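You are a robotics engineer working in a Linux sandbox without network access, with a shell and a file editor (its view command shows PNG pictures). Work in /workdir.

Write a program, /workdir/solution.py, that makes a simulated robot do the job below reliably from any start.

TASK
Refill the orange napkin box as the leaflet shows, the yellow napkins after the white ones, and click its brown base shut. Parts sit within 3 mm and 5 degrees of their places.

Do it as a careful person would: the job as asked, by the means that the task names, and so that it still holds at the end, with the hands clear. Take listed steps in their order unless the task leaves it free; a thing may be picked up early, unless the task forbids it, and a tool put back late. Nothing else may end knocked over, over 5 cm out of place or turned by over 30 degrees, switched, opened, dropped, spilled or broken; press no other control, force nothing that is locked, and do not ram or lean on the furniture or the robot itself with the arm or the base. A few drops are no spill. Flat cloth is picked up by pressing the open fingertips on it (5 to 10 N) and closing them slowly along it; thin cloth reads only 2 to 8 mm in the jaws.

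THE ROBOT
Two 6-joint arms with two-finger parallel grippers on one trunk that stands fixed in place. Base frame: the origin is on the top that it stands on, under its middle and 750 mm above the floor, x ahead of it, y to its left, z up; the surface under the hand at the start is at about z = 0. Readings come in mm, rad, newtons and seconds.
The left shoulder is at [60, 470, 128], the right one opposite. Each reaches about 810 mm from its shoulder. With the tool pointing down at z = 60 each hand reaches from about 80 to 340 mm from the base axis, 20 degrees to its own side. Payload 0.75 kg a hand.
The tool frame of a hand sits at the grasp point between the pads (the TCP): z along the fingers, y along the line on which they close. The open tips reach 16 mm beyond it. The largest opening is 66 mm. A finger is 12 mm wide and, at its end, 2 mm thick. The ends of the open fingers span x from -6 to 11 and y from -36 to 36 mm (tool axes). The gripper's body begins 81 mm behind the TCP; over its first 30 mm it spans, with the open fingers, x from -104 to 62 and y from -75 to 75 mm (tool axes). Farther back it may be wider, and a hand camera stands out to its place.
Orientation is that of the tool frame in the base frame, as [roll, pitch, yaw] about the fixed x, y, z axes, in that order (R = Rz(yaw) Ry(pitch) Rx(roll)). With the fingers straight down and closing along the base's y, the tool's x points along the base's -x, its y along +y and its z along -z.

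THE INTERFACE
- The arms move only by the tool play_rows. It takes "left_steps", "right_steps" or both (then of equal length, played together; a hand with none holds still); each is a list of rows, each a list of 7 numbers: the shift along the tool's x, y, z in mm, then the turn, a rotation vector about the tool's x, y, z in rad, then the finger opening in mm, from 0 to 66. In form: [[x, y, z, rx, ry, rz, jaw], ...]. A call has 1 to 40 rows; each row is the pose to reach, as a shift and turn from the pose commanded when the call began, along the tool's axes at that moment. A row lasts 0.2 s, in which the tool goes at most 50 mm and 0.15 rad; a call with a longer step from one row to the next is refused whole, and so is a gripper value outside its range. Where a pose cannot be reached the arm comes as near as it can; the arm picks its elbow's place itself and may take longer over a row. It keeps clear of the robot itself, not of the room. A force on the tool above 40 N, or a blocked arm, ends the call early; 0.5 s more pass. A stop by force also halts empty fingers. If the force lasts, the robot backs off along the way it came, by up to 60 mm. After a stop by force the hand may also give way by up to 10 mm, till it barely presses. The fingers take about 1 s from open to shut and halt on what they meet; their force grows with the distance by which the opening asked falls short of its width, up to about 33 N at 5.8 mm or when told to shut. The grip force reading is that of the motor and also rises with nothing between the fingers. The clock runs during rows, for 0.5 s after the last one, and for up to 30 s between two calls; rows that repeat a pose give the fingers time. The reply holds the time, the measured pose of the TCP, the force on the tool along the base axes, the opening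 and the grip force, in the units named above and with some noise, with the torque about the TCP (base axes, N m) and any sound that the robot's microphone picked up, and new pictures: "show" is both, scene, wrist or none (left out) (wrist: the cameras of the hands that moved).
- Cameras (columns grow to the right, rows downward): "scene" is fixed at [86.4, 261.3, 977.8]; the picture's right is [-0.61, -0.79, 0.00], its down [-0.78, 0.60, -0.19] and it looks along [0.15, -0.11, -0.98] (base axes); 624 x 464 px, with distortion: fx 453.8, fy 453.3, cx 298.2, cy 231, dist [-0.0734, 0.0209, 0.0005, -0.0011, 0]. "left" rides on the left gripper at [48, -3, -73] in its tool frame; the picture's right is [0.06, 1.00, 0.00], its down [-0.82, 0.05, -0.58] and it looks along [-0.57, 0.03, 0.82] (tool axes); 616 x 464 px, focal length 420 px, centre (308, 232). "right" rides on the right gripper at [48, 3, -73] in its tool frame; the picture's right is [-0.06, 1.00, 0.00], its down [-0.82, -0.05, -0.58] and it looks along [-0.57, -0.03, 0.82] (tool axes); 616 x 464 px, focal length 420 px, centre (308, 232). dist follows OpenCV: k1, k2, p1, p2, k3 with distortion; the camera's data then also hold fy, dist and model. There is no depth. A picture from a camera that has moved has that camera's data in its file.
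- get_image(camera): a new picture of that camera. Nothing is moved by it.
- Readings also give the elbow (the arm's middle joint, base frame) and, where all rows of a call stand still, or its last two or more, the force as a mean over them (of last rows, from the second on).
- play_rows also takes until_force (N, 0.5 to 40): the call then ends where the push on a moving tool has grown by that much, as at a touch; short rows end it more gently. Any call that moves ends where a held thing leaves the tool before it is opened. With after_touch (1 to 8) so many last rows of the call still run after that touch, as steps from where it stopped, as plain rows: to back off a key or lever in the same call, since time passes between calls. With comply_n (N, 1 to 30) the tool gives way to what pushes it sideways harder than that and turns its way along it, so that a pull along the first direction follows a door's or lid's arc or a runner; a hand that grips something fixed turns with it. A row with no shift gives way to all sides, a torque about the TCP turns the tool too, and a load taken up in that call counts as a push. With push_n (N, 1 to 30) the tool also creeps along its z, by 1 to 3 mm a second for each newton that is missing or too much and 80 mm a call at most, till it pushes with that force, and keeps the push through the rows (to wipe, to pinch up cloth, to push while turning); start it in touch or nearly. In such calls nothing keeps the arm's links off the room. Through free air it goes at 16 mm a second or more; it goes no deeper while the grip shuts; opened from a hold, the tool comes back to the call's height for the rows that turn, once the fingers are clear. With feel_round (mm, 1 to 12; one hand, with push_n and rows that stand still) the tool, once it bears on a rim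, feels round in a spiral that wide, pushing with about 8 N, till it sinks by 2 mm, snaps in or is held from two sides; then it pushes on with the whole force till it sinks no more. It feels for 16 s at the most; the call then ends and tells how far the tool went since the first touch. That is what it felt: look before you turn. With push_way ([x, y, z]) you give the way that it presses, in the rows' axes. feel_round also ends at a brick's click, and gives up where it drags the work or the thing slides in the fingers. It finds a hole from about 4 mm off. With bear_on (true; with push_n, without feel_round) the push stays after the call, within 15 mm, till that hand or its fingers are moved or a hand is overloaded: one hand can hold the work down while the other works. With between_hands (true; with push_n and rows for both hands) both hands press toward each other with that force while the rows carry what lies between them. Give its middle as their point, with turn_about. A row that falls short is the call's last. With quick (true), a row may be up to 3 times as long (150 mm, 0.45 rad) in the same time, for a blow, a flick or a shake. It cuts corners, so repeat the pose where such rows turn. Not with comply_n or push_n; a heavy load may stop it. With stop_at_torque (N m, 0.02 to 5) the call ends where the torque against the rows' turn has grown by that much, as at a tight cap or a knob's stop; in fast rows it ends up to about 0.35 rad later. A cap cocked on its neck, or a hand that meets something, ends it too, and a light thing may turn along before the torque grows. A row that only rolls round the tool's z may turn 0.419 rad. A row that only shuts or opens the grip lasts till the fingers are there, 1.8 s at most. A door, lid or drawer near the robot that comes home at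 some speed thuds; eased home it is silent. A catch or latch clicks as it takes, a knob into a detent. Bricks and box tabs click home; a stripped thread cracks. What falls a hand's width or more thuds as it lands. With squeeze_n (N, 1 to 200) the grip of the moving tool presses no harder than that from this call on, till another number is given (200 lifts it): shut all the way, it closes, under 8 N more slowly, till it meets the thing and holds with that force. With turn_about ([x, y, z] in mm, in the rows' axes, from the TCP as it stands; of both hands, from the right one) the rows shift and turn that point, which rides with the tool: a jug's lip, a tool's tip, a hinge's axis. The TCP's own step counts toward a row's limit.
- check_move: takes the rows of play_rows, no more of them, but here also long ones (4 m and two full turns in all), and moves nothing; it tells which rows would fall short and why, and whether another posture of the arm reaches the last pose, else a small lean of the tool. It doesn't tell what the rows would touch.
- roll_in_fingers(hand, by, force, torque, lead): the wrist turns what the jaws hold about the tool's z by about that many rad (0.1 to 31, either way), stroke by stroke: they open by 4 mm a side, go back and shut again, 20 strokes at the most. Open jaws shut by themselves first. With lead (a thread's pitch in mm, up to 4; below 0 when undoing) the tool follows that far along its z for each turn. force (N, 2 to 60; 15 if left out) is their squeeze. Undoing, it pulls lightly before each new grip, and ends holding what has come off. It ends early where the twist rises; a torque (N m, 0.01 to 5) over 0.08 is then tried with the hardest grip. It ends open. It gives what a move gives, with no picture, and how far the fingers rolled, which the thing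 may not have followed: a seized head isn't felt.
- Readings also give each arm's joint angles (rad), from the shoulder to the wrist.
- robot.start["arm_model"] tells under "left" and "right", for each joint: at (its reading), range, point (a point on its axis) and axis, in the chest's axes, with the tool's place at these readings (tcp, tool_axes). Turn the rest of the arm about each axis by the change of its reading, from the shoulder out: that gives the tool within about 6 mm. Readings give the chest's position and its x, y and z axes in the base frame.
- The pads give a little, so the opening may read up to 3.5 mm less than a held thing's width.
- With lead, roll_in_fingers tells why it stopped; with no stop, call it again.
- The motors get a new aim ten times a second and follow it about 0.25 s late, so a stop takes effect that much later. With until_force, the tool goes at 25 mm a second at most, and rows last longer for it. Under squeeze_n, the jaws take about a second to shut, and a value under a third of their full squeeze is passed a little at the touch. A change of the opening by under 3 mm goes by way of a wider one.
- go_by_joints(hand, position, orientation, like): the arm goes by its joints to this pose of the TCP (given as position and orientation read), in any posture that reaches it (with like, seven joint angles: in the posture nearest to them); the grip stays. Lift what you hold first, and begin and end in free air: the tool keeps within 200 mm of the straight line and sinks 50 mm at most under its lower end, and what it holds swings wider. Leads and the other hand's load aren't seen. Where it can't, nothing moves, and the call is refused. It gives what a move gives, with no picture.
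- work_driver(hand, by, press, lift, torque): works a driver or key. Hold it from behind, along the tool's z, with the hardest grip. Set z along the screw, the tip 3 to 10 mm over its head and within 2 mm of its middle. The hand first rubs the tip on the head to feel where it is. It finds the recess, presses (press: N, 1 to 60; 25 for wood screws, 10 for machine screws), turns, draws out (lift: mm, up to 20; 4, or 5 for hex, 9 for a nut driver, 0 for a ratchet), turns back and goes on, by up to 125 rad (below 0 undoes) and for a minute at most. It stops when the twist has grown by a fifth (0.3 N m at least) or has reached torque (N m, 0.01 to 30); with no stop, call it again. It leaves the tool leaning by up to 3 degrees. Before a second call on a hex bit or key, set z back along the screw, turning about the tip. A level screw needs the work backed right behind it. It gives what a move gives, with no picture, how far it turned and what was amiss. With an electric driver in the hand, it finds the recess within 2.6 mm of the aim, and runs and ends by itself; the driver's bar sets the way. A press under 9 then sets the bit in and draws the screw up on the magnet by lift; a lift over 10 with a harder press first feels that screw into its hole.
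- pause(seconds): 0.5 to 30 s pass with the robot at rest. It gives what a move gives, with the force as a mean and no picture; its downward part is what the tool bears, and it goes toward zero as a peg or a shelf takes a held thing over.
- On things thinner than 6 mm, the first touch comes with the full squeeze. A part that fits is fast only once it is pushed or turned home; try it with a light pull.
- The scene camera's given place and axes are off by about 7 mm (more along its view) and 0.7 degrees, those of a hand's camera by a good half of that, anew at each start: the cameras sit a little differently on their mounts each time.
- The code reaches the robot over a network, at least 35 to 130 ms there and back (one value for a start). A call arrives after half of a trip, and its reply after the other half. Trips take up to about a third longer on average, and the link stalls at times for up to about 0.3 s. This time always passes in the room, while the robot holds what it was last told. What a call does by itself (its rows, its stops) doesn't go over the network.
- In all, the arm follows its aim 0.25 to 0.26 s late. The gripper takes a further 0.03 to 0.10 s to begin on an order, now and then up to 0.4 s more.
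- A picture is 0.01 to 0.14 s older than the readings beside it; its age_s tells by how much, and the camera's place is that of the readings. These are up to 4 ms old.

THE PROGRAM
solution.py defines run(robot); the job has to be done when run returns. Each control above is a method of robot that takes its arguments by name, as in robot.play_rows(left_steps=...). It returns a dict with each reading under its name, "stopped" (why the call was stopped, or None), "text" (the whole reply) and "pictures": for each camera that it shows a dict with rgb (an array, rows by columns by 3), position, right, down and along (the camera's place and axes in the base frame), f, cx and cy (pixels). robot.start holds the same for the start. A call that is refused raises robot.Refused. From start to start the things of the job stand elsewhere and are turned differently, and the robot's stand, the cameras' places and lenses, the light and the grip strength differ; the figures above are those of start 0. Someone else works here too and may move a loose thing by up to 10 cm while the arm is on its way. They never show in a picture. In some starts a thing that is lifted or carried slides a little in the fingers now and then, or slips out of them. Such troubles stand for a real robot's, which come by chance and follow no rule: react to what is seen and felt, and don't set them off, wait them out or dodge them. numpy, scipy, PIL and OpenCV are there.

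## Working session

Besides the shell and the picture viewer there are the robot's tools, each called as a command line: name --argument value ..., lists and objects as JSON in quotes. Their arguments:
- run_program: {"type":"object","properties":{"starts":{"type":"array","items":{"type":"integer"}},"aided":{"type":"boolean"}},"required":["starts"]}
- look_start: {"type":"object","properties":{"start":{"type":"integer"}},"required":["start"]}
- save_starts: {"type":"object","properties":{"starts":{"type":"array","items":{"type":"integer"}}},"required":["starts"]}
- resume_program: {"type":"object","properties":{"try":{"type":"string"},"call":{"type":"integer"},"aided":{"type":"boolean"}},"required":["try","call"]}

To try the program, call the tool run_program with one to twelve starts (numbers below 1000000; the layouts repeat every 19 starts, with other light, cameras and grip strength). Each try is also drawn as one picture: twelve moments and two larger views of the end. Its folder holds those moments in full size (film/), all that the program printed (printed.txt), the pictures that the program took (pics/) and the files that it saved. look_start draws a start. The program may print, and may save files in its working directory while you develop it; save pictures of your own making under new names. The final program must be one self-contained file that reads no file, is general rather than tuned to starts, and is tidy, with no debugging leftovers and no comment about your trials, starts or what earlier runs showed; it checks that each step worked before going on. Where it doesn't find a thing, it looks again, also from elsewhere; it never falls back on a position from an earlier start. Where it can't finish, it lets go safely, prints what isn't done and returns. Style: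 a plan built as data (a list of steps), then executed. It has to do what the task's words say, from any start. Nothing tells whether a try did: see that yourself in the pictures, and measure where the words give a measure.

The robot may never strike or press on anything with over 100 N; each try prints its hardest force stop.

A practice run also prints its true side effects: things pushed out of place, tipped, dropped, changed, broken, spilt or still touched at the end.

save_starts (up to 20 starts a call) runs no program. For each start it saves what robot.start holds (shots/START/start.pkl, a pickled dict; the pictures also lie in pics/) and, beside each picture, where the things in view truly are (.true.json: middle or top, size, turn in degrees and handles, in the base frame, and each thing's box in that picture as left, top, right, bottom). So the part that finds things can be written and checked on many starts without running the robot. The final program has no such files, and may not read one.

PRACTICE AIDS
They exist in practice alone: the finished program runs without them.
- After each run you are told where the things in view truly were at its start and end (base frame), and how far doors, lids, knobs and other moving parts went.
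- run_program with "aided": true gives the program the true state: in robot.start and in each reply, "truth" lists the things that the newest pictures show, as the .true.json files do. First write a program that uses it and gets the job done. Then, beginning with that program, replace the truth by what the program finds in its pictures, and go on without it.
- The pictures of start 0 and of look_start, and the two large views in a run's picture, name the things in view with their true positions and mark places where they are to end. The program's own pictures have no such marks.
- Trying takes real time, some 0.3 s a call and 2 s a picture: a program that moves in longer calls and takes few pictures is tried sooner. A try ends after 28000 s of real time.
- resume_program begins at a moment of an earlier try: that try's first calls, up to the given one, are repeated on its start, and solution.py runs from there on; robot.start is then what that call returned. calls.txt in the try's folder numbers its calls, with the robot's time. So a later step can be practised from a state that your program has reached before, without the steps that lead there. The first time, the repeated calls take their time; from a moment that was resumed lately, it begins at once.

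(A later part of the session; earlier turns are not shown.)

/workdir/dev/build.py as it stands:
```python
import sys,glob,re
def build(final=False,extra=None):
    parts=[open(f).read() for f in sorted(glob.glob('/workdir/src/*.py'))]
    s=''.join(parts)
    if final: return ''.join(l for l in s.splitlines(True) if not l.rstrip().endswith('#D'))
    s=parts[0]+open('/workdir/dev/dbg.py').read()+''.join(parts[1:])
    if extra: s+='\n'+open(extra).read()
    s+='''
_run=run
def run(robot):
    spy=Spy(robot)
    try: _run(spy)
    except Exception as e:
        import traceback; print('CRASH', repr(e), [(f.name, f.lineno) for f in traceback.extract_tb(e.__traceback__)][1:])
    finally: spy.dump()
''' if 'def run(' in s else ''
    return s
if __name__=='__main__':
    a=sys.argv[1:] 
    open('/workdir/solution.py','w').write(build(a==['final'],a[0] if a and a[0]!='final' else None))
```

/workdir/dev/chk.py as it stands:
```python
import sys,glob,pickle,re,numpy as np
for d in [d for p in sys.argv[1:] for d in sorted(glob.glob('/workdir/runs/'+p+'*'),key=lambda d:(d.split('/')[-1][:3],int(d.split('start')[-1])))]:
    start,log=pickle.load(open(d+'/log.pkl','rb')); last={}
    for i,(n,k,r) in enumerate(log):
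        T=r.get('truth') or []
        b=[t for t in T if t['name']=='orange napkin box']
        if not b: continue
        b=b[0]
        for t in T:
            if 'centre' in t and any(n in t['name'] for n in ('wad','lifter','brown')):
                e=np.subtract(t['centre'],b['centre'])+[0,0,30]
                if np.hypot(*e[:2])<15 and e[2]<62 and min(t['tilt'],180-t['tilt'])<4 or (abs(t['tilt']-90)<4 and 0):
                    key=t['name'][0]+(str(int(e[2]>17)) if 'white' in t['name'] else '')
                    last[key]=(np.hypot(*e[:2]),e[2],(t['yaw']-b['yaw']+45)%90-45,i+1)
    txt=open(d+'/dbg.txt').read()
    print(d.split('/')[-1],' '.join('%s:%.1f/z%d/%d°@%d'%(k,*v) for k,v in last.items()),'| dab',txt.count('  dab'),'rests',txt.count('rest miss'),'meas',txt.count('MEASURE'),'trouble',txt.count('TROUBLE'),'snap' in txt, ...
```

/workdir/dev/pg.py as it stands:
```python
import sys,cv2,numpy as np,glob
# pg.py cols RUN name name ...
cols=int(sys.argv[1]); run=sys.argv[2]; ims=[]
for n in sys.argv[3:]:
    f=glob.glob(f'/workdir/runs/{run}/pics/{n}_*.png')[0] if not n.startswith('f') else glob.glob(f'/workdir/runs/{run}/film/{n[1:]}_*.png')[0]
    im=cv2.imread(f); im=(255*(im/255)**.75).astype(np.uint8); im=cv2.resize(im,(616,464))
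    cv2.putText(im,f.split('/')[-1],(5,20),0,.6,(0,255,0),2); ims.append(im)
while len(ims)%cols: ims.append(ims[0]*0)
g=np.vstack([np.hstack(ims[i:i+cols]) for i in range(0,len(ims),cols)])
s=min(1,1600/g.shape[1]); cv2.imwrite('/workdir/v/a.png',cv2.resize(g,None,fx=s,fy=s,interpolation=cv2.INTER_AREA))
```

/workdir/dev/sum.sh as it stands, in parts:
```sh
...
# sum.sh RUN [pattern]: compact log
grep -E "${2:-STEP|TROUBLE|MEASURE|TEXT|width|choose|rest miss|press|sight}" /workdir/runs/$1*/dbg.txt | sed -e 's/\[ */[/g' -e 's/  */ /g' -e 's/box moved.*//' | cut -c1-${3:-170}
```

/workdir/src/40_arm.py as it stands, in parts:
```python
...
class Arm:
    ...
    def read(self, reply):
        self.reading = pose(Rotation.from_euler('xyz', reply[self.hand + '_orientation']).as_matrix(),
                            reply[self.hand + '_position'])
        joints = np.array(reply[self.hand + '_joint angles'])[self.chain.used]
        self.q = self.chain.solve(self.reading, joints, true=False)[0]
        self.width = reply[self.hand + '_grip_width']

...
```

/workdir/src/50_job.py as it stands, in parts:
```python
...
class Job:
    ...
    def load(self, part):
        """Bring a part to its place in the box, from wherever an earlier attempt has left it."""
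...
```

View /workdir/v/a.png

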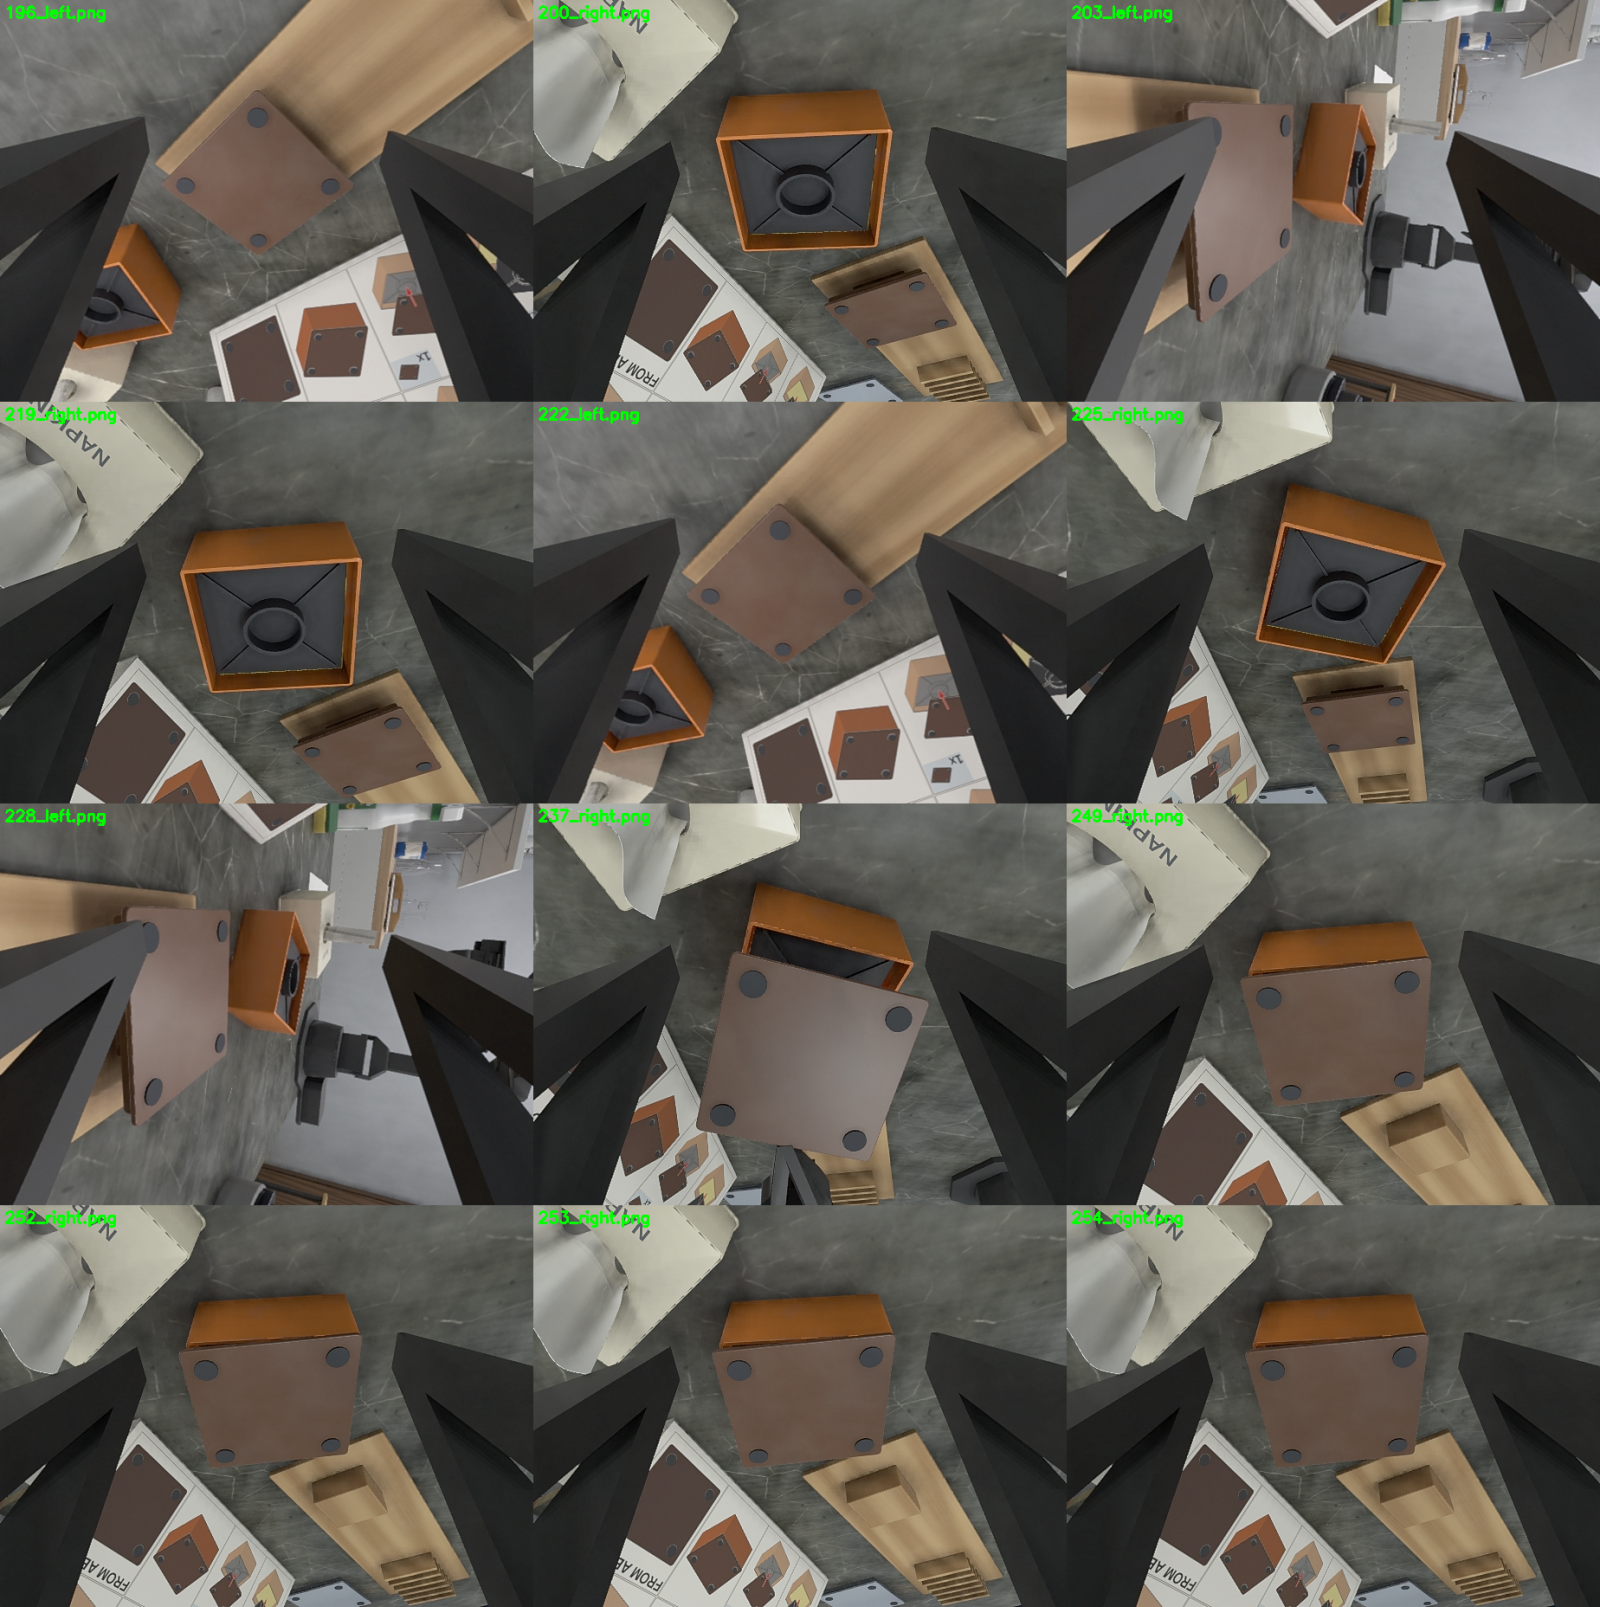

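```bash
cd /workdir && cp solution.py final_025.py && python3 dev/build.py && cat dev/dbg.py && cat dev/moved.py
```

```text
import pickle as _pk, os as _os
from PIL import Image as _Im
np.set_printoptions(precision=1, suppress=True, linewidth=200)
_DBG = {'n': 0, 'log': [], 'on': True, 'last': None, 'truth': {}, 'out': []}
def dbg_draw(view, fits, scale=2):
    im = cv2.resize(view.raw, None, fx=scale, fy=scale, interpolation=cv2.INTER_CUBIC).copy()
    for f in fits:
        if hasattr(f, 'dots'):
            for u, c in zip(*f.dots):
                cv2.circle(im, tuple(((u + .5) * scale - .5).round().astype(int).tolist()), 1, (0, 255, 0) if c > .3 else (255, 0, 255), -1)
    return im
def dbg_fit(view, shape, fit):
    if not _DBG['on']: return
    view.fits = getattr(view, 'fits', []) + [fit]
    if not hasattr(view, 'name'):
        _DBG['n'] += 1; view.name = 'fit_%03d_c%03d.jpg' % (_DBG['n'], len(_DBG['log']))
    _Im.fromarray(dbg_draw(view, view.fits)).save(view.name, quality=88)
def dbg(*a):
    _DBG['out'].append(' '.join(['[%d]' % len(_DBG['log'])] + [str(np.round(x, 2) if isinstance(x, (float, np.floating)) else x) for x in a]))
def d6(d): return '%s %s' % (np.round(d[:3], 1), np.round(d[3:] / DEG, 1))
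def dbg_truth(*names):
    T = _DBG['last'] or []
    box = [t for t in T if t['name'] == 'orange napkin box'] or _DBG.get('box')
    if not box: return
    _DBG['box'] = box; b = box[0]
    for t in T:
        if any(n in t['name'] for n in names) and 'centre' in t:
            d = np.subtract(t['centre'], b['centre'])
            if np.hypot(*d[:2]) < 150: dbg('   truth', t['name'], 'rel', d + [0, 0, 30], 'yaw', (t['yaw'] - b['yaw'] + 45) % 90 - 45, 'tilt', t['tilt'], 'box', b['centre'], b['yaw'])
class Spy:
    def __init__(s, robot):
        s._r = robot; s.start = robot.start; s.Refused = robot.Refused; _DBG['last'] = robot.start.get('truth')
    def __getattr__(s, name):
        f = getattr(s._r, name)
        def g(**k):
            r = f(**k); _DBG['log'].append((name, k, r))
            if r.get('truth'): _DBG['last'] = r['truth']
            extra = [l for l in r['text'].split('\n') if not l.startswith(('left_', 'right_', 'chest', 'time_s', 'left joints', 'right joints', 'stops so far', 'taken', 'truth', 'pictures'))]
            if extra and name != 'check_move': dbg('   TEXT', extra)
            return r
        return g
    def dump(s): open('dbg.txt', 'w').write('\n'.join(_DBG['out']) + '\n'); _pk.dump((s.start, _DBG['log']), open('log.pkl', 'wb'))
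# moved.py RUNS: when did things that should stand still move (aided logs)
import sys,glob,pickle,numpy as np
for d in [d for p in sys.argv[1:] for d in sorted(glob.glob('/workdir/runs/'+p+'*'))]:
    start,log=pickle.load(open(d+'/log.pkl','rb')); last={}; out=[]
    for i,r in enumerate([start]+[x[2] for x in log]):
        for t in r.get('truth') or []:
            if 'centre' not in t or any(n in t['name'] for n in('wad','lifter plate','brown')): continue
            c=np.r_[t['centre'],t.get('yaw',0)]
            if t['name'] in last and np.abs(c-last[t['name']][1]).max()>(4.5 if 'orange' in t['name'] else 1.5): out.append('%s c%d-%d %s'%(t['name'][:12],last[t['name']][0],i,(c-last[t['name']][1]).round().astype(int).tolist()))
            last[t['name']]=i,c
    print(d.split('/')[-1],'; '.join(out))
```

run_program --starts '[304,302,301]' --aided true

```text
start 304: the program ran to its end; ended at 474 s after 270 calls; force stops 0; side effects: none; picture: runs/026_start304/film.png
truly, at the start (base frame, mm): orange napkin box middle [305.0, -72.0, 30.0], turned -120.0 degrees; white napkin wad middle [334.0, 483.0, 61.0], turned -90.0 degrees; white napkin wad middle [333.0, 435.0, 61.0], turned -90.0 degrees; yellow napkin wad middle [332.0, 388.0, 61.0], turned -90.0 degrees; lifter plate middle [297.0, 307.0, 15.0], turned -174.0 degrees; brown snap base middle [326.0, 152.0, 36.0], turned -91.0 degrees; standing paper napkin middle [349.0, -240.0, 90.0], its own corners [[348.0, -208.0, 40.0], [353.0, -272.0, 40.0], [355.0, -282.0, 138.0], [342.0, -198.0, 138.0]], 8% lying open; full napkin box middle [350.0, -240.0, 35.0], turned -82.0 degrees; refill board middle [330.0, 294.0, 19.0], turned -91.0 degrees; full napkin box base middle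 [350.0, -240.0, 7.0], turned -82.0 degrees; napkin box leaflet middle [581.0, 111.0, 133.0], turned -98.0 degrees; napkin box base middle [504.0, 435.0, 7.0], turned -88.0 degrees; salt shaker middle [570.0, -200.0, 44.0], turned -90.0 degrees; napkin wrapper middle [288.0, 738.0, 19.0]; pepper shaker middle [580.0, -270.0, 44.0], turned -90.0 degrees; napkin stack middle [285.0, 746.0, 17.0]
truly, at the end (base frame, mm): orange napkin box middle [305.0, -80.0, 30.0], turned -118.0 degrees; lifter plate middle [305.0, -80.0, 51.0], turned 152.0 degrees; brown snap base middle [305.0, -80.0, 58.0], turned -118.0 degrees; standing paper napkin middle [349.0, -240.0, 90.0], its own corners [[348.0, -208.0, 40.0], [353.0, -272.0, 40.0], [355.0, -282.0, 138.0], [342.0, -198.0, 138.0]], 8% lying open; open paper napkin middle [340.0, -480.0, 1.0], its own corners [[243.0, -368.0, 0.0], [228.0, -577.0, 0.0], [437.0, -592.0, 0.0], [452.0, -383.0, 0.0]], 100% lying open; refill board middle [328.0, 283.0, 19.0], turned -91.0 degrees; full napkin box middle [350.0, -240.0, 35.0], turned -82.0 degrees; boxed napkin stack middle [350.0, -240.0, 22.0]; full napkin box base middle [350.0, -240.0, 7.0], turned -82.0 degrees; napkin box base middle [504.0, 435.0, 7.0], turned -88.0 degrees; napkin wrapper middle [288.0, 738.0, 19.0]; sponge middle [560.0, -410.0, 16.0]; napkin stack middle [285.0, 746.0, 17.0]; spray bottle middle [590.0, -560.0, 135.0], turned 110.0 degrees; pepper shaker middle [580.0, -270.0, 44.0], turned -90.0 degrees
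lay the lifter plate on the wads: the left arm was stopped: stopped in row 12 (left hand): the held thing left the tool; the commanded pose is now the measured one
set the brown base on the box: the fingers missed the brown base
The box is refilled and its base is shut.

start 302: the program ran to its end; ended at 510 s after 266 calls; force stops 0; side effects: none; picture: runs/026_start302/film.png
truly, at the start (base frame, mm): orange napkin box middle [224.0, -131.0, 30.0], turned 79.0 degrees; white napkin wad middle [285.0, 410.0, 61.0], turned -93.0 degrees; white napkin wad middle [283.0, 362.0, 61.0], turned -93.0 degrees; yellow napkin wad middle [281.0, 314.0, 61.0], turned -93.0 degrees; lifter plate middle [278.0, 199.0, 15.0], turned -108.0 degrees; brown snap base middle [270.0, 78.0, 36.0], turned -93.0 degrees; napkin box base middle [443.0, 370.0, 7.0], turned -87.0 degrees; napkin box leaflet middle [503.0, 24.0, 133.0], turned -90.0 degrees; refill board middle [277.0, 220.0, 19.0], turned -93.0 degrees; napkin box middle [601.0, 353.0, 30.0], turned -94.0 degrees; standing paper napkin middle [299.0, -290.0, 90.0], its own corners [[298.0, -258.0, 40.0], [303.0, -322.0, 40.0], [305.0, -332.0, 138.0], [292.0, -248.0, 138.0]], 8% lying open; full napkin box middle [300.0, -290.0, 35.0], turned -82.0 degrees; full napkin box base middle [300.0, -290.0, 7.0], turned -82.0 degrees; salt shaker middle [520.0, -250.0, 44.0], turned -90.0 degrees; pepper shaker middle [530.0, -320.0, 44.0], turned -90.0 degrees
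truly, at the end (base frame, mm): orange napkin box middle [229.0, -133.0, 30.0], turned 80.0 degrees; lifter plate middle [229.0, -134.0, 51.0], turned -100.0 degrees; brown snap base middle [229.0, -133.0, 58.0], turned -100.0 degrees; standing paper napkin middle [299.0, -290.0, 90.0], its own corners [[298.0, -258.0, 40.0], [303.0, -322.0, 40.0], [305.0, -332.0, 138.0], [292.0, -248.0, 138.0]], 8% lying open; full napkin box middle [300.0, -290.0, 35.0], turned -82.0 degrees; boxed napkin stack middle [300.0, -290.0, 22.0]; open paper napkin middle [290.0, -530.0, 1.0], its own corners [[193.0, -418.0, 0.0], [178.0, -627.0, 0.0], [387.0, -642.0, 0.0], [402.0, -433.0, 0.0]], 100% lying open; full napkin box base middle [300.0, -290.0, 7.0], turned -82.0 degrees; napkin box base middle [443.0, 370.0, 7.0], turned -87.0 degrees; refill board middle [277.0, 228.0, 19.0], turned -93.0 degrees; napkin wrapper middle [238.0, 688.0, 19.0]; napkin stack middle [235.0, 696.0, 17.0]; sponge middle [510.0, -460.0, 16.0]; pepper shaker middle [530.0, -320.0, 44.0], turned -90.0 degrees; spray bottle trigger middle [552.0, -645.0, 225.0], turned to -0.0 degrees (shut 0.0, open 20.0); spray bottle middle [540.0, -610.0, 135.0], turned 110.0 degrees
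truly, parts that move: spray bottle trigger turns from 0 (shut) to 20 (open) degrees: -0 at the start, -0 to -0 on the way, -0 at the end
The box is refilled and its base is shut.

start 301: the program ran to its end; ended at 331 s after 191 calls; force stops 0; side effects: none; picture: runs/026_start301/film.png
truly, at the start (base frame, mm): orange napkin box middle [334.0, -40.0, 30.0], turned -82.0 degrees; white napkin wad middle [325.0, 484.0, 61.0], turned -92.0 degrees; white napkin wad middle [322.0, 436.0, 61.0], turned -92.0 degrees; yellow napkin wad middle [319.0, 388.0, 61.0], turned -92.0 degrees; lifter plate middle [275.0, 283.0, 15.0], turned -80.0 degrees; brown snap base middle [303.0, 153.0, 36.0], turned -94.0 degrees; standing paper napkin middle [349.0, -240.0, 90.0], its own corners [[348.0, -208.0, 40.0], [353.0, -272.0, 40.0], [355.0, -282.0, 138.0], [342.0, -198.0, 138.0]], 8% lying open; napkin box leaflet middle [550.0, 64.0, 133.0], turned -98.0 degrees; full napkin box middle [350.0, -240.0, 35.0], turned -82.0 degrees; napkin box base middle [474.0, 459.0, 7.0], turned -87.0 degrees; full napkin box base middle [350.0, -240.0, 7.0], turned -82.0 degrees; refill board middle [312.0, 295.0, 19.0], turned -94.0 degrees; salt shaker middle [570.0, -200.0, 44.0], turned -90.0 degrees; napkin wrapper middle [288.0, 738.0, 19.0]; napkin stack middle [285.0, 746.0, 17.0]; napkin box middle [632.0, 443.0, 30.0], turned -94.0 degrees
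truly, at the end (base frame, mm): orange napkin box middle [335.0, -40.0, 30.0], turned -82.0 degrees; lifter plate middle [336.0, -40.0, 51.0], turned -82.0 degrees; brown snap base middle [335.0, -40.0, 58.0], turned -82.0 degrees; standing paper napkin middle [349.0, -240.0, 90.0], its own corners [[348.0, -208.0, 40.0], [353.0, -272.0, 40.0], [355.0, -282.0, 138.0], [342.0, -198.0, 138.0]], 8% lying open; open paper napkin middle [340.0, -480.0, 1.0], its own corners [[243.0, -368.0, 0.0], [228.0, -577.0, 0.0], [437.0, -592.0, 0.0], [452.0, -383.0, 0.0]], 100% lying open; refill board middle [312.0, 295.0, 19.0], turned -94.0 degrees; full napkin box middle [350.0, -240.0, 35.0], turned -82.0 degrees; boxed napkin stack middle [350.0, -240.0, 22.0]; full napkin box base middle [350.0, -240.0, 7.0], turned -82.0 degrees; napkin box base middle [474.0, 459.0, 7.0], turned -87.0 degrees; napkin wrapper middle [288.0, 738.0, 19.0]; sponge middle [560.0, -410.0, 16.0]; spray bottle middle [590.0, -560.0, 135.0], turned 110.0 degrees; pepper shaker middle [580.0, -270.0, 44.0], turned -90.0 degrees
The box is refilled and its base is shut.
```

```bash
cd /workdir && python3 dev/chk.py 026; python3 dev/moved.py 026; grep -v "swing\|  moved\|settled\|^\[[0-9]*\] go \|truth" runs/026_start304/dbg.txt | awk -F'[][]' '$2<12 || $2>125' | cut -c1-175
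```

```text
026_start301 w0:1.0/z9/0°@191 w1:1.0/z23/0°@191 y:2.2/z37/-1°@191 l:1.0/z51/0°@191 b:0.0/z58/0°@191 | dab 1 rests 9 meas 7 trouble 0 True False
026_start302 w0:2.0/z9/0°@266 w1:1.4/z23/0°@266 y:2.2/z37/-1°@266 l:1.0/z51/0°@266 b:0.0/z58/0°@266 | dab 8 rests 7 meas 15 trouble 0 True False
026_start304 w0:0.0/z9/1°@270 w1:1.4/z23/0°@270 y:0.0/z37/0°@270 l:0.0/z51/0°@270 b:0.0/z58/0°@270 | dab 3 rests 9 meas 11 trouble 2 True False
026_start301 
026_start302 refill board c68-69 [0, 3, 0, 0]; refill board c240-241 [0, 2, 0, 0]
026_start304 refill board c199-200 [-3, -25, 0, 0]; refill board c202-203 [1, 17, 0, 0]; refill board c222-223 [0, -2, 0, 0]
[0] left fingers 0.99 [-0.3  0.7  0.9] [ 0.1 -0.1  0.1]
[0] right fingers 0.98 [ 0.7  1.1 -3.8] [-0.1 -0.1  0.2]
[0] STEP find the orange box and the refill board
[5] sight right 1.0 225.0 [-8.1  2.7 -1.7] [ 1.7  3.9 -8.4]
[8] sight left 0.88 215.48 [ 8.4 15.3 -2.7] [ 2.5 -2.6 -3. ]
[8] offsets [-0.3 -0.1 -0.1  3.6 -0.2  2.5] [ 0.8 -0.1 -0.1 -4.2 -0.4 -6.7]
[8] STEP lay the first white wad in the box
[11] rack 0.84 68.95 [335.4   2.9  62.3]
[11] choose 2.05 [ -2. -25. 116.  -4.  89.  -7.] [54. 36. 55. 34. 74. 16.] side -119.51
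[130]   dab [ 1.9 -1.6  0. ] [-1.  -1.7 -3.5] [0.3, 1.7, 6.6]
[134] MEASURE 0.99 1.0 70.0 [ 0.4  0.4 -0.1] [-0.1  0.1 -0.7] box moved [0.1 0.7 0.4] [-0.   0.   0.1]
[134] STEP lay the lifter plate on the wads
[138] sight left 0.9 160.32 [-32.6  22.2   1. ] [0.  0.1 7.6]
[138] choose 2.06 [  8. -14. 139.  27.  54. -97.] [ 60.  44.  48.  19.  77. -66.] side -120.39
[141] sight right 0.99 223.0 [-1.6  1.5  0. ] [ 0.  -0.  -0.1]
[144] lifter 0.82 129.45 [-10.3  -1.7  -3.5] [ 0.5  0.5 -0.2]
[147] width 44.1
[148]    TEXT ['stopped in row 12 (left hand): the held thing left the tool; the commanded pose is now the measured one']
[148] TROUBLE the left arm was stopped: stopped in row 12 (left hand): the held thing left the tool; the commanded pose is now the measured one
[156] sight right 1.0 225.0 [-0.3 -0.7  0.6] [0.2 0.1 0.1]
[156] STEP lay the lifter plate on the wads
[159] sight right 1.0 198.0 [1.2 1.8 0.9] [ 0.2  0.1 -0. ]
[160] MEASURE 1.0 0.29 46.76 [-18.8  14.8  49.2] [  51.7   -1.1 -172.3] box moved [-0.5  0.4  0.1] [0.1 0.1 0. ]
[164] sight left 0.93 165.93 [-35.9  21.1   0.3] [ 0.1 -0.1  6.8]
[164] choose 2.04 [  8. -14. 139.  27.  53. -98.] [ 60.  44.  48.  19.  77. -66.] side -120.46
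[167] sight right 0.92 182.0 [2.6 1.9 1.9] [-0.3 -0.3 -0. ]
[170] lifter 0.78 129.77 [-10.3  -1.7  -2.8] [ 0.4  0.7 -0.2]
[173] width 44.1
[178]   watch 0.88 94.71 [0.2 0.4 0. ] [ 0.   0.  -0.1] | 0.89 113.61 [-3.4  1.2 11.2] [-0.2  0.  -0.1]
[180]   watch 0.87 80.0 [-0.1 -0.2  0. ] [0. 0. 0.] | 0.88 120.0 [ 0.4 -0.8  0.2] [ 0.1 -0.   0. ]
[180] steer miss [1.  1.2 0.2] [ 0.1 -0.1  0.3]
[182]   watch 0.9 128.34 [ 0.4 -0.2  0. ] [ 0. -0.  0.] | 0.71 68.27 [ 0.6 -1.  -0. ] [ 0.   0.1 -0.4]
[182] rest miss [ 0.4  0.8 -0.7] [-0.  -0.  -0.3]
[186] MEASURE 0.92 0.79 113.93 [0.4 0.5 0.1] [-0.2  0.2 -0.3] box moved [-0.1 -0.  -0.2] [-0.1 -0.   0. ]
[186] STEP set the brown base on the box
[191] sight left 0.9 219.09 [ 0.2 -0.7  0.6] [ 0.  -0.2  0. ]
[191] choose 3.07 [  6.  -1. 141.  94.  60. 122.] [ 46.  24.  97.  85.  51. 149.] side -120.62
[194] sight right 1.0 225.0 [-3.9 -4.3 -3.1] [0.2 0.1 0. ]
[197] base 0.85 186.92 [-19.8 -12.1  -6.5] [ 0.2  0.9 -0.1]
[201] width 0.0
[203] TROUBLE the fingers missed the brown base
[212] sight right 1.0 225.0 [0.1 0.4 0.3] [0.1 0.  0. ]
[212] STEP set the brown base on the box
[215] sight left 0.85 207.62 [-2.1 -8.9  0.9] [-0.1  0.   0. ]
[215] choose 3.07 [  8.  -1. 141.  95.  58. 123.] [ 47.  25.  97.  85.  50. 150.] side -120.58
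[218] sight right 1.0 198.0 [1.3 0.9 1. ] [-0.   0.1  0.1]
[221] base 0.81 186.9 [-17.5 -11.8  -6.9] [ 0.1 -0.  -0.1]
[224] width 11.7
[229]   watch 0.8 79.0 [0.1 0.1 0. ] [ 0.  -0.   0.1] | 0.81 188.99 [ 5.6  4.5 12.3] [ 0.6 -0.1  0.1]
[231]   watch 1.0 59.0 [-0.  0.  0.] [ 0. -0.  0.] | 0.78 183.38 [ 1.3 -0.7 -0.5] [-0.1 -0.3 -0.1]
[231] steer miss [-0.6  2.3 -0.6] [ 0.4  0.1 -0.1]
[233]   watch 1.0 59.0 [ 0. -0.  0.] [ 0. -0. -0.] | 0.76 180.61 [0.3 0.1 0.2] [ 0.  -0.1  0.1]
[233] steer miss [-0.3 -0.   0. ] [-0.1  0.  -0. ]
[235]   watch 1.0 52.0 [-0.  0.  0.] [ 0. -0. -0.] | 0.78 183.01 [ 0.3 -0.1 -0.3] [-0.   0.  -0.2]
[237]   watch 1.0 60.0 [ 1.3 -1.6  0. ] [ 0.  -0.   1.5] | 0.8 188.95 [-0.1  0.1 -0.1] [ 0.1 -0.   0. ]
[239]   watch 1.0 56.0 [ 0.8 -0.8  0. ] [ 0.  -0.   0.8] | 0.97 200.07 [ 1.7 -0.2 -1.3] [ 0.  -0.1 -0.1]
[241]   watch 1.0 54.0 [ 0.2 -1.2  0. ] [ 0.  -0.   0.1] | 0.85 200.3 [ 0.   0.2 -0.1] [0.1 0.  0. ]
[247] MEASURE 1.0 0.89 191.95 [-1.2  0.1  3.8] [-0.   4.2 -0.4] box moved [ 0.  -0.1  0.2] [ 0.1 -0.1  0. ]
[258] MEASURE 1.0 0.87 187.13 [-0.2  0.   0.6] [-0.1 -0.3 -0. ] box moved [-0.3 -0.8  0. ] [ 0.1 -0.1  0.1]
[258] STEP click the base shut
[262]   press 16 [4.0, 4.9, 13.0] [-0.3  0.7  0.6] [ 0.3 -0.1 -0.2]
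[263]    TEXT ['heard: snap']
[263]   press 23 [4.1, 7.3, 17.7] [-0.5 -0.4 -0.5] [ 0.2 -0.2 -0.2]
[266] MEASURE 1.0 0.87 187.32 [-0.4 -0.  -0.5] [-0.  -0.1 -0.1] box moved [-0.5 -1.  -0.1] [ 0.1 -0.1 -0. ]
[266] STEP move the hands clear
```

```bash
cd /workdir && grep -n "^\[\(19[5-9]\|20[0-4]\|22[0-6]\)\]" runs/026_start304/dbg.txt | cut -c1-160; python3 - <<'E'
import pickle,numpy as np
np.set_printoptions(precision=1,suppress=True,linewidth=200)
start,log=pickle.load(open('runs/026_start304/log.pkl','rb'))
for i in list(range(196,205))+list(range(220,227)):
    n,k,r=log[i-1]
    tr={t['name']:t for t in r.get('truth') or []}
    b=tr.get('brown snap base',{}); bo=tr.get('refill board',{})
    print(i,n,r['left_position'],np.array(r['left_orientation'])*57.3,r['left_contact_force'],r['left_grip_width'],'base',b.get('centre'),b.get('tilt'),'board',bo.get('centre'))
print(tr['refill board'])
E
```

```text
251:[195]   swing left [  6.  -3. 141.  92.  60. 125.] [ 2.1 -1.  -4.5 -3.7  6.   1.7] 335.8
252:[196]   settled left [-0.2 -1.   2.2] [-0.3 -0.4 -0.5]
253:[197] base 0.85 186.92 [-19.8 -12.1  -6.5] [ 0.2  0.9 -0.1]
254:[198]   settled left [ 1.9 -0.9  1.4] [-0.3 -0.6  0.2]
255:[199]   settled left [1.7 0.1 1.4] [-0.3 -0.4  0.1]
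256:[200]   moved left [-0.1  1.3  0.1] [0.  0.4 0.2]
257:[201] width 0.0
258:[203]   moved left [-1.7 -2.7  0.9] [-0.4  0.5 -0.3]
259:[203] TROUBLE the fingers missed the brown base
260:[204]   swing right [ 56.  -8. 104.   4.  78.   3.] [0. 0. 0. 0. 0. 0.] 351.7
281:[220]   settled left [ 0.1  0.4 -0.4] [ 0.1 -0.1 -0.1]
282:[221] base 0.81 186.9 [-17.5 -11.8  -6.9] [ 0.1 -0.  -0.1]
283:[222]   settled left [ 1.1 -0.6  0.2] [ 0.2 -0.2  0.1]
284:[223]   moved left [ 0.3 -0.6  0.5] [-0.2 -0.2  0.1]
285:[224] width 11.7
286:[225]   moved left [-0.7  0.2 -1.4] [ 0.2  0.1 -0.1]
196 play_rows [358.9, 264.8, 128.1] [110.7 -10.1  12.7] [-0.2, 0.8, -0.5] 64.0 base [326.0, 152.0, 36.0] 0 board [330.0, 294.0, 19.0]Traceback (most recent call last):
  File "<stdin>", line 8, in <module>
KeyError: 'left_position'
```

```bash
cd /workdir && python3 - <<'E'
import pickle,numpy as np
np.set_printoptions(precision=1,suppress=True,linewidth=200)
start,log=pickle.load(open('runs/026_start304/log.pkl','rb'))
for i in list(range(196,205))+list(range(220,227)):
    n,k,r=log[i-1]
    if 'left_position' not in r: continue
    tr={t['name']:t for t in r.get('truth') or []}
    b=tr.get('brown snap base',{}); bo=tr.get('refill board',{})
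    print(i,n,r['left_position'],np.array(r['left_orientation'])*57.3,r['left_contact_force'],r['left_grip_width'],'base',b.get('centre'),b.get('tilt'),'board',bo.get('centre'))
print(tr['refill board'])
E
ls runs/026_start304/film; python3 dev/pg.py 2 026_start304 f09 f10 f08 f11
```

```text
196 play_rows [358.9, 264.8, 128.1] [110.7 -10.1  12.7] [-0.2, 0.8, -0.5] 64.0 base [326.0, 152.0, 36.0] 0 board [330.0, 294.0, 19.0]
198 play_rows [307.4, 219.5, 53.1] [109.9  -9.3  12.7] [2.0, 0.6, 2.0] 64.0 base [326.0, 152.0, 36.0] 0 board [330.0, 294.0, 19.0]
199 play_rows [307.2, 220.5, 53.1] [110.   -9.1  12.6] [3.6, -0.7, 3.0] 64.0 base [326.0, 151.0, 36.0] 0 board [330.0, 293.0, 19.0]
200 play_rows [304.6, 193.7, 51.8] [110.6  -8.6  12.6] [-0.8, 0.6, 6.6] 64.0 base [325.0, 126.0, 36.0] 0 board [327.0, 268.0, 19.0]
201 play_rows [303.7, 193.0, 51.7] [110.6  -8.7  12.4] [-0.4, 1.2, 1.5] 0.0 base [325.0, 126.0, 36.0] 0 board [327.0, 268.0, 19.0]
202 play_rows [303.8, 193.0, 51.7] [110.6  -8.7  12.4] [0.6, 0.2, 1.7] 66.1 base [325.0, 126.0, 36.0] 0 board [327.0, 268.0, 19.0]
203 play_rows [303.8, 217.7, 52.6] [110.1  -8.2  12.2] [-1.4, -2.9, 4.6] 66.1 base [325.0, 143.0, 36.0] 0 board [328.0, 285.0, 19.0]
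204 go_by_joints [303.7, 217.7, 52.6] [110.1  -8.2  12.1] [-2.4, -2.7, 3.1] 66.1 base [325.0, 143.0, 36.0] 0 board [328.0, 285.0, 19.0]
220 play_rows [357.4, 258.3, 125.8] [111.6  -9.2  13.2] [-2.3, -1.1, -0.3] 66.1 base [325.0, 143.0, 36.0] 0 board [328.0, 285.0, 19.0]
222 play_rows [305.6, 212.4, 52.1] [110.6  -9.1  12.7] [-0.7, 1.7, -0.3] 66.1 base [325.0, 143.0, 36.0] 0 board [328.0, 285.0, 19.0]
223 play_rows [304.1, 184.4, 52.4] [110.3  -9.2  12.8] [-1.8, 2.5, 1.5] 66.1 base [325.0, 142.0, 36.0] 0 board [328.0, 283.0, 19.0]
224 play_rows [304.0, 184.2, 52.4] [110.3  -9.1  12.8] [-1.9, 1.7, 0.1] 11.7 base [325.0, 135.0, 42.0] 13 board [328.0, 283.0, 19.0]
225 play_rows [303.1, 185.2, 120.5] [111.5  -9.8  13. ] [-0.8, -0.1, -1.2] 11.2 base [321.0, 137.0, 108.0] 20 board [328.0, 283.0, 19.0]
226 play_rows [303.4, 185.2, 143.3] [111.8 -10.2  13.3] [-0.6, -0.3, -0.1] 11.2 base [320.0, 136.0, 131.0] 20 board [328.0, 283.0, 19.0]
{'name': 'refill board', 'centre': [328.0, 283.0, 19.0], 'size': [420.0, 140.0, 38.0], 'yaw': -91.0, 'tilt': 0, 'foot_top_z': [0.0, 38.0]}
00_0s.png
01_23s.png
02_49s.png
03_74s.png
04_98s.png
05_125s.png
06_160s.png
07_202s.png
08_253s.png
09_314s.png
10_389s.png
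11_474s.png
```

```bash
cd /workdir && cat > dev/bp.py <<'E'
# base picks in aided logs
import sys,glob,pickle,re,numpy as np
from scipy.spatial.transform import Rotation as Ro
np.set_printoptions(precision=1,suppress=True,linewidth=200)
for d in [d for p in sys.argv[1:] for d in sorted(glob.glob('/workdir/runs/'+p+'*'))]:
    try: start,log=pickle.load(open(d+'/log.pkl','rb'))
    except Exception: continue
    if not start.get('truth'): continue
    L=open(d+'/dbg.txt').read().splitlines()
    for j,l in enumerate(L):
        m=re.match(r'\[(\d+)\] base [\d.]+ [\d.]+ (.*)',l)
        if not m: continue
        c0=int(m[1]); w=[re.match(r'\[(\d+)\] width (.*)',x) for x in L[j:j+8]]; w=[x for x in w if x]
        if not w: continue
        c=int(w[0][1])
        def tr(i,name):
            for k in range(i,0,-1):
                for t in log[k-1][2].get('truth') or []:
                    if t['name']==name: return t
        r=log[c-2][2]; R=Ro.from_euler('xyz',r['left_orientation']).as_matrix()
        b0,b1,b2=(tr(i,'brown snap base') for i in (c0,c-1,c)); o0,o1=tr(c0,'refill board'),tr(c-1,'refill board')
        lean=(np.degrees(np.arctan2(R[1,2],R[0,2]))-b0['yaw']+45)%90-45
        print(d.split('/')[-1],'lean %4.0f'%lean,'z %.1f'%r['left_position'][2],'Fz %4.1f'%r['left_contact_force'][2],'board',np.subtract(o1['centre'],o0['centre'])[:2],'base',np.subtract(b1['centre'],b0['centre']),'->',np.subtract(b2['centre'],b1['centre']),b2['tilt'],'w',w[0][2])
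E
python3 dev/bp.py 016 017 018 020 022 023 024 026
```

```text
016_start0 lean  -26 z 63.0 Fz -2.4 board [0. 0.] base [ 2. -1.  0.] -> [8. 0. 8.] 18 w 11.2
016_start11 lean    2 z 68.0 Fz -1.6 board [0. 0.] base [-1.  0.  0.] -> [ 1. -9.  8.] 17 w 11.1
016_start3 lean    3 z 65.0 Fz -1.3 board [0. 0.] base [0. 0. 0.] -> [ 0. -8.  8.] 17 w 11.1
016_start4 lean   -1 z 64.5 Fz  1.3 board [0. 0.] base [0. 0. 0.] -> [ 0. -7.  7.] 15 w 11.5
016_start8 lean   -1 z 60.3 Fz -1.1 board [0. 0.] base [0. 0. 0.] -> [ 1. -7.  7.] 16 w 11.2
016_start9 lean   -0 z 61.5 Fz  0.7 board [0. 0.] base [0. 0. 0.] -> [-1. -8.  8.] 17 w 11.0
017_start12 lean   20 z 66.1 Fz  0.2 board [0. 0.] base [0. 0. 0.] -> [-1. -8.  7.] 15 w 11.2
017_start13 lean   21 z 55.5 Fz -0.1 board [0. 0.] base [0. 0. 0.] -> [ 1. -9.  8.] 18 w 11.0
017_start14 lean  -23 z 64.9 Fz -1.0 board [0. 0.] base [0. 0. 0.] -> [8. 0. 8.] 17 w 11.5
017_start15 lean   -2 z 57.8 Fz -0.1 board [0. 0.] base [0. 0. 0.] -> [ 0. -8.  7.] 16 w 11.3
017_start5 lean    1 z 69.7 Fz -1.0 board [0. 0.] base [0. 0. 0.] -> [ 1. -8.  8.] 17 w 10.9
017_start7 lean    1 z 58.9 Fz  0.8 board [0. 0.] base [0. 0. 0.] -> [ 1. -8.  7.] 16 w 11.2
018_start16 lean   -2 z 66.8 Fz -0.4 board [0. 0.] base [0. 0. 0.] -> [ 0. -7.  7.] 14 w 11.6
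018_start17 lean   -1 z 65.2 Fz  0.3 board [0. 0.] base [0. 0. 0.] -> [ 0. -8.  8.] 17 w 11.1
018_start18 lean  -22 z 60.9 Fz -2.4 board [0. 0.] base [0. 0. 0.] -> [8. 0. 7.] 16 w 11.5
018_start20 lean   -3 z 56.5 Fz  1.3 board [0. 0.] base [0. 0. 0.] -> [ 0. -8.  7.] 15 w 11.5
018_start33 lean  -23 z 65.2 Fz -0.2 board [0. 0.] base [0. 0. 0.] -> [8. 0. 8.] 17 w 11.4
018_start34 lean   -1 z 57.6 Fz  0.1 board [0. 0.] base [0. 0. 0.] -> [ 0. -8.  7.] 16 w 11.4
020_start21 lean    1 z 57.9 Fz  0.0 board [0. 0.] base [0. 0. 0.] -> [ 0. -8.  8.] 17 w 11.2
020_start22 lean    3 z 63.8 Fz -0.2 board [0. 0.] base [0. 0. 0.] -> [ 0. -8.  8.] 17 w 11.3
020_start24 lean    1 z 69.8 Fz  1.2 board [0. 0.] base [0. 0. 0.] -> [ 1. -8.  8.] 18 w 11.2
020_start27 lean   -2 z 61.0 Fz -1.2 board [0. 0.] base [0. 0. 0.] -> [ 1. -9.  7.] 16 w 11.3
020_start29 lean   -4 z 55.9 Fz -0.4 board [0. 0.] base [0. 0. 0.] -> [ 1. -7.  6.] 13 w 11.9
020_start33 lean  -23 z 65.3 Fz -1.0 board [0. 0.] base [0. 0. 0.] -> [ 8. -1.  8.] 17 w 11.4
022_start207 lean   -1 z 63.5 Fz -1.0 board [0. 0.] base [0. 0. 0.] -> [ 0. -8.  7.] 15 w 11.6
022_start38 lean  -26 z 62.8 Fz -1.3 board [0. 0.] base [ 3. -1.  0.] -> [8. 0. 7.] 17 w 11.0
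022_start43 lean    2 z 69.4 Fz -2.2 board [0. 0.] base [ 0. -1.  0.] -> [ 2. -8.  8.] 17 w 11.4
022_start44 lean    3 z 68.4 Fz -2.2 board [0. 0.] base [ 0. -1.  0.] -> [ 0. -8.  8.] 17 w 11.1
022_start54 lean   -3 z 67.9 Fz -1.0 board [0. 0.] base [0. 0. 0.] -> [ 0. -7.  7.] 14 w 11.6
023_start39 lean   -3 z 56.8 Fz -1.0 board [0. 0.] base [0. 0. 0.] -> [ 0. -8.  7.] 15 w 11.6
023_start44 lean    4 z 68.5 Fz -0.3 board [0. 0.] base [0. 0. 0.] -> [-1. -9.  8.] 17 w 11.0
023_start47 lean   -1 z 61.4 Fz -2.0 board [0. 0.] base [0. 0. 0.] -> [-1. -8.  7.] 17 w 11.3
023_start48 lean   -4 z 57.6 Fz -1.7 board [0. 0.] base [0. 0. 0.] -> [ 1. -8.  7.] 14 w 11.4
023_start51 lean   22 z 55.8 Fz -1.5 board [0. 0.] base [0. 0. 0.] -> [ 1. -9.  8.] 18 w 10.9
023_start52 lean   18 z 60.4 Fz  0.3 board [0. 0.] base [0. 0. 0.] -> [ 1. -7.  7.] 15 w 11.9
024_start41 lean    3 z 64.6 Fz -1.2 board [0. 0.] base [0. 0. 0.] -> [ 0. -8.  8.] 17 w 11.4
024_start48 lean   -3 z 59.5 Fz -0.2 board [0. 0.] base [0. 0. 0.] -> [ 0. -8.  7.] 14 w 11.4
024_start49 lean    2 z 67.4 Fz -1.9 board [0. 0.] base [0. 0. 0.] -> [ 1. -8.  8.] 17 w 11.4
024_start50 lean   20 z 65.3 Fz  0.3 board [0. 0.] base [0. 0. 0.] -> [-1. -8.  7.] 15 w 11.8
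026_start301 lean   -3 z 68.7 Fz -0.1 board [0. 0.] base [0. 0. 0.] -> [ 0. -7.  7.] 15 w 11.6
026_start302 lean    0 z 62.4 Fz  1.5 board [0. 0.] base [0. 0. 0.] -> [ 0. -7.  8.] 17 w 10.3
026_start304 lean   17 z 51.8 Fz  6.6 board [ -3. -26.] base [ -1. -26.   0.] -> [0. 0. 0.] 0 w 0.0
026_start304 lean   17 z 52.4 Fz  1.5 board [ 0. -2.] base [ 0. -1.  0.] -> [ 0. -7.  6.] 13 w 11.7
```

```bash
cd /workdir && grep "STEP\|MEASURE\|dab\|truth\|rest miss" runs/026_start302/dbg.txt | grep -v "brown\|lifter plate rel" | sed 's/box moved.*//; s/ box \[.*//' | cut -c1-120 | head -90
```

```text
[0] STEP find the orange box and the refill board
[8] STEP lay the first white wad in the box
[31] rest miss [0.1 1.2 5.3] [ 0.2 -0.3 -0.1]
[34] rest miss [0.7 0.8 2.8] [ 0.2 -0.1 -0.1]
[39] MEASURE 0.77 1.0 58.0 [-3.2  1.8 -0. ] [-0.1 -0.   0.2] 
[39]    truth white napkin wad rel [2. 3. 9.] yaw 0.0 tilt 0
[45]   dab [ 1.4 -2.  -0. ] [-1.4 -2.4 -3.5] [0.4, 0.5, 6.7]
[49] MEASURE 0.79 1.0 58.0 [-3.6  1.3  0. ] [-0.1  0.1  0.2] 
[49]    truth white napkin wad rel [2. 3. 9.] yaw 0.0 tilt 0
[52]   dab [ 2.2 -1.8 -0. ] [-1.5 -2.7 -4. ] [-0.7, -2.1, 6.1]
[56] MEASURE 0.78 1.0 56.0 [-2.1  0.9 -0.1] [-0.  -0.1  0.2] 
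[56]    truth white napkin wad rel [1. 2. 9.] yaw 0.0 tilt 0
[56] STEP lay the second white wad in the box
[78] rest miss [1.4 1.  1.7] [ 0.2 -0.3  0.1]
[81] rest miss [ 0.1 -0.6  2.6] [0.  0.1 0.3]
[86] MEASURE 0.73 1.0 66.0 [-3.1 -0.6 -0.1] [-0.  -0.  -0.2] 
[86]    truth white napkin wad rel [1. 1. 9.] yaw 0.0 tilt 0
[86]    truth white napkin wad rel [ 0.  3. 23.] yaw -1.0 tilt 0
[92]   dab [ 2.9 -0.2  0. ] [-1.2 -2.3 -3.5] [1.1, 3.3, 6.3]
[96] MEASURE 0.75 1.0 66.0 [-3.1 -0.5 -0. ] [-0.1  0.  -0.2] 
[96]    truth white napkin wad rel [2. 2. 9.] yaw 0.0 tilt 0
[96]    truth white napkin wad rel [ 0.  3. 23.] yaw -1.0 tilt 0
[99]   dab [ 3.4 -0.3  0. ] [-1.4 -2.6 -4. ] [3.1, 3.8, 4.5]
[103] MEASURE 0.75 1.0 66.0 [-3.4 -0.5 -0. ] [-0.1  0.1 -0.2] 
[103]    truth white napkin wad rel [2. 2. 9.] yaw 0.0 tilt 0
[103]    truth white napkin wad rel [ 0.  3. 23.] yaw -1.0 tilt 0
[107]   dab [ 4.2 -0.3  0. ] [-1.6 -2.9 -4.5] [0.0, 1.4, 4.5]
[111] MEASURE 0.77 1.0 66.0 [-3.  -0.5 -0. ] [-0.1 -0.  -0.2] 
[111]    truth white napkin wad rel [1. 1. 9.] yaw 0.0 tilt 0
[111]    truth white napkin wad rel [ 0.  2. 23.] yaw -1.0 tilt 0
[115]   dab [ 4.3 -0.3  0. ] [-1.7 -3.2 -5. ] [1.9, 5.5, 6.0]
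[119] MEASURE 0.76 1.0 64.0 [-1.1  0.4  0. ] [-0.2  0.  -0.1] 
[119]    truth white napkin wad rel [1. 0. 9.] yaw 0.0 tilt 0
[119]    truth white napkin wad rel [ 0.  1. 23.] yaw 0.0 tilt 0
[119] STEP lay the yellow wad in the box
[147] rest miss [1.7 0.3 1.7] [ 0.1 -0.2 -0.2]
[152] MEASURE 0.88 1.0 73.0 [-1.8  1.   0.1] [-0.2  0.2 -1.5] 
[152]    truth white napkin wad rel [1. 0. 9.] yaw 0.0 tilt 0
[152]    truth white napkin wad rel [ 0.  1. 23.] yaw -1.0 tilt 0
[152]    truth yellow napkin wad rel [ 1.  2. 37.] yaw -2.0 tilt 0
[158]   dab [ 2.1 -1.2 -0. ] [-1.2 -2.2 -3.5] [0.7, 1.1, 4.1]
[162] MEASURE 0.9 1.0 72.0 [-1.8  1.1  0.1] [-0.2  0.1 -1.3] 
[162]    truth white napkin wad rel [1. 0. 9.] yaw 0.0 tilt 0
[162]    truth white napkin wad rel [ 0.  1. 23.] yaw 0.0 tilt 0
[162]    truth yellow napkin wad rel [ 1.  2. 37.] yaw -2.0 tilt 0
[165]   dab [ 2.6 -1.5 -0. ] [-1.3 -2.5 -4. ] [0.2, -1.1, 4.6]
[169] MEASURE 0.93 1.0 72.0 [-1.8  0.9  0.1] [-0.2  0.2 -1.2] 
[169]    truth white napkin wad rel [ 1. -1.  9.] yaw 1.0 tilt 0
[169]    truth white napkin wad rel [ 0.  0. 23.] yaw 1.0 tilt 0
[169]    truth yellow napkin wad rel [ 1.  1. 37.] yaw -1.0 tilt 0
[169] STEP lay the lifter plate on the wads
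[193] rest miss [0.  1.5 8.3] [ 0.4 -0.4  0.2]
[202] rest miss [0.5 0.1 0.3] [ 0.   0.1 -0.2]
[206] MEASURE 0.88 0.88 124.98 [ 1.2  0.3 -0.1] [-0.   1.1  0.1] 
[206]    truth white napkin wad rel [ 1. -1.  9.] yaw 1.0 tilt 0
[206]    truth white napkin wad rel [ 0.  0. 23.] yaw 1.0 tilt 0
[206]    truth yellow napkin wad rel [ 1.  1. 37.] yaw -1.0 tilt 0
[243] MEASURE 1.0 0.74 199.93 [-18.9   0.3   4.6] [-0.1  4.9 -0.4] 
[243]    truth white napkin wad rel [2. 0. 9.] yaw 0.0 tilt 0
[243]    truth white napkin wad rel [ 1.  1. 23.] yaw 0.0 tilt 0
[243]    truth yellow napkin wad rel [ 1.  2. 37.] yaw -1.0 tilt 0
[254] MEASURE 1.0 0.83 196.93 [-0.4  0.   0.5] [-0.  -0.6  0.2] 
[254]    truth white napkin wad rel [2. 0. 9.] yaw 0.0 tilt 0
[254]    truth white napkin wad rel [ 1.  1. 23.] yaw 0.0 tilt 0
[254]    truth yellow napkin wad rel [ 1.  2. 37.] yaw -1.0 tilt 0
[254] STEP click the base shut
[262] MEASURE 1.0 0.91 197.3 [-0.4  0.1 -0.7] [-0.  -0.3  0.2] 
[262]    truth white napkin wad rel [2. 0. 9.] yaw 0.0 tilt 0
[262]    truth white napkin wad rel [ 1.  1. 23.] yaw 0.0 tilt 0
[262]    truth yellow napkin wad rel [ 1.  2. 37.] yaw -1.0 tilt 0
[262] STEP move the hands clear
```

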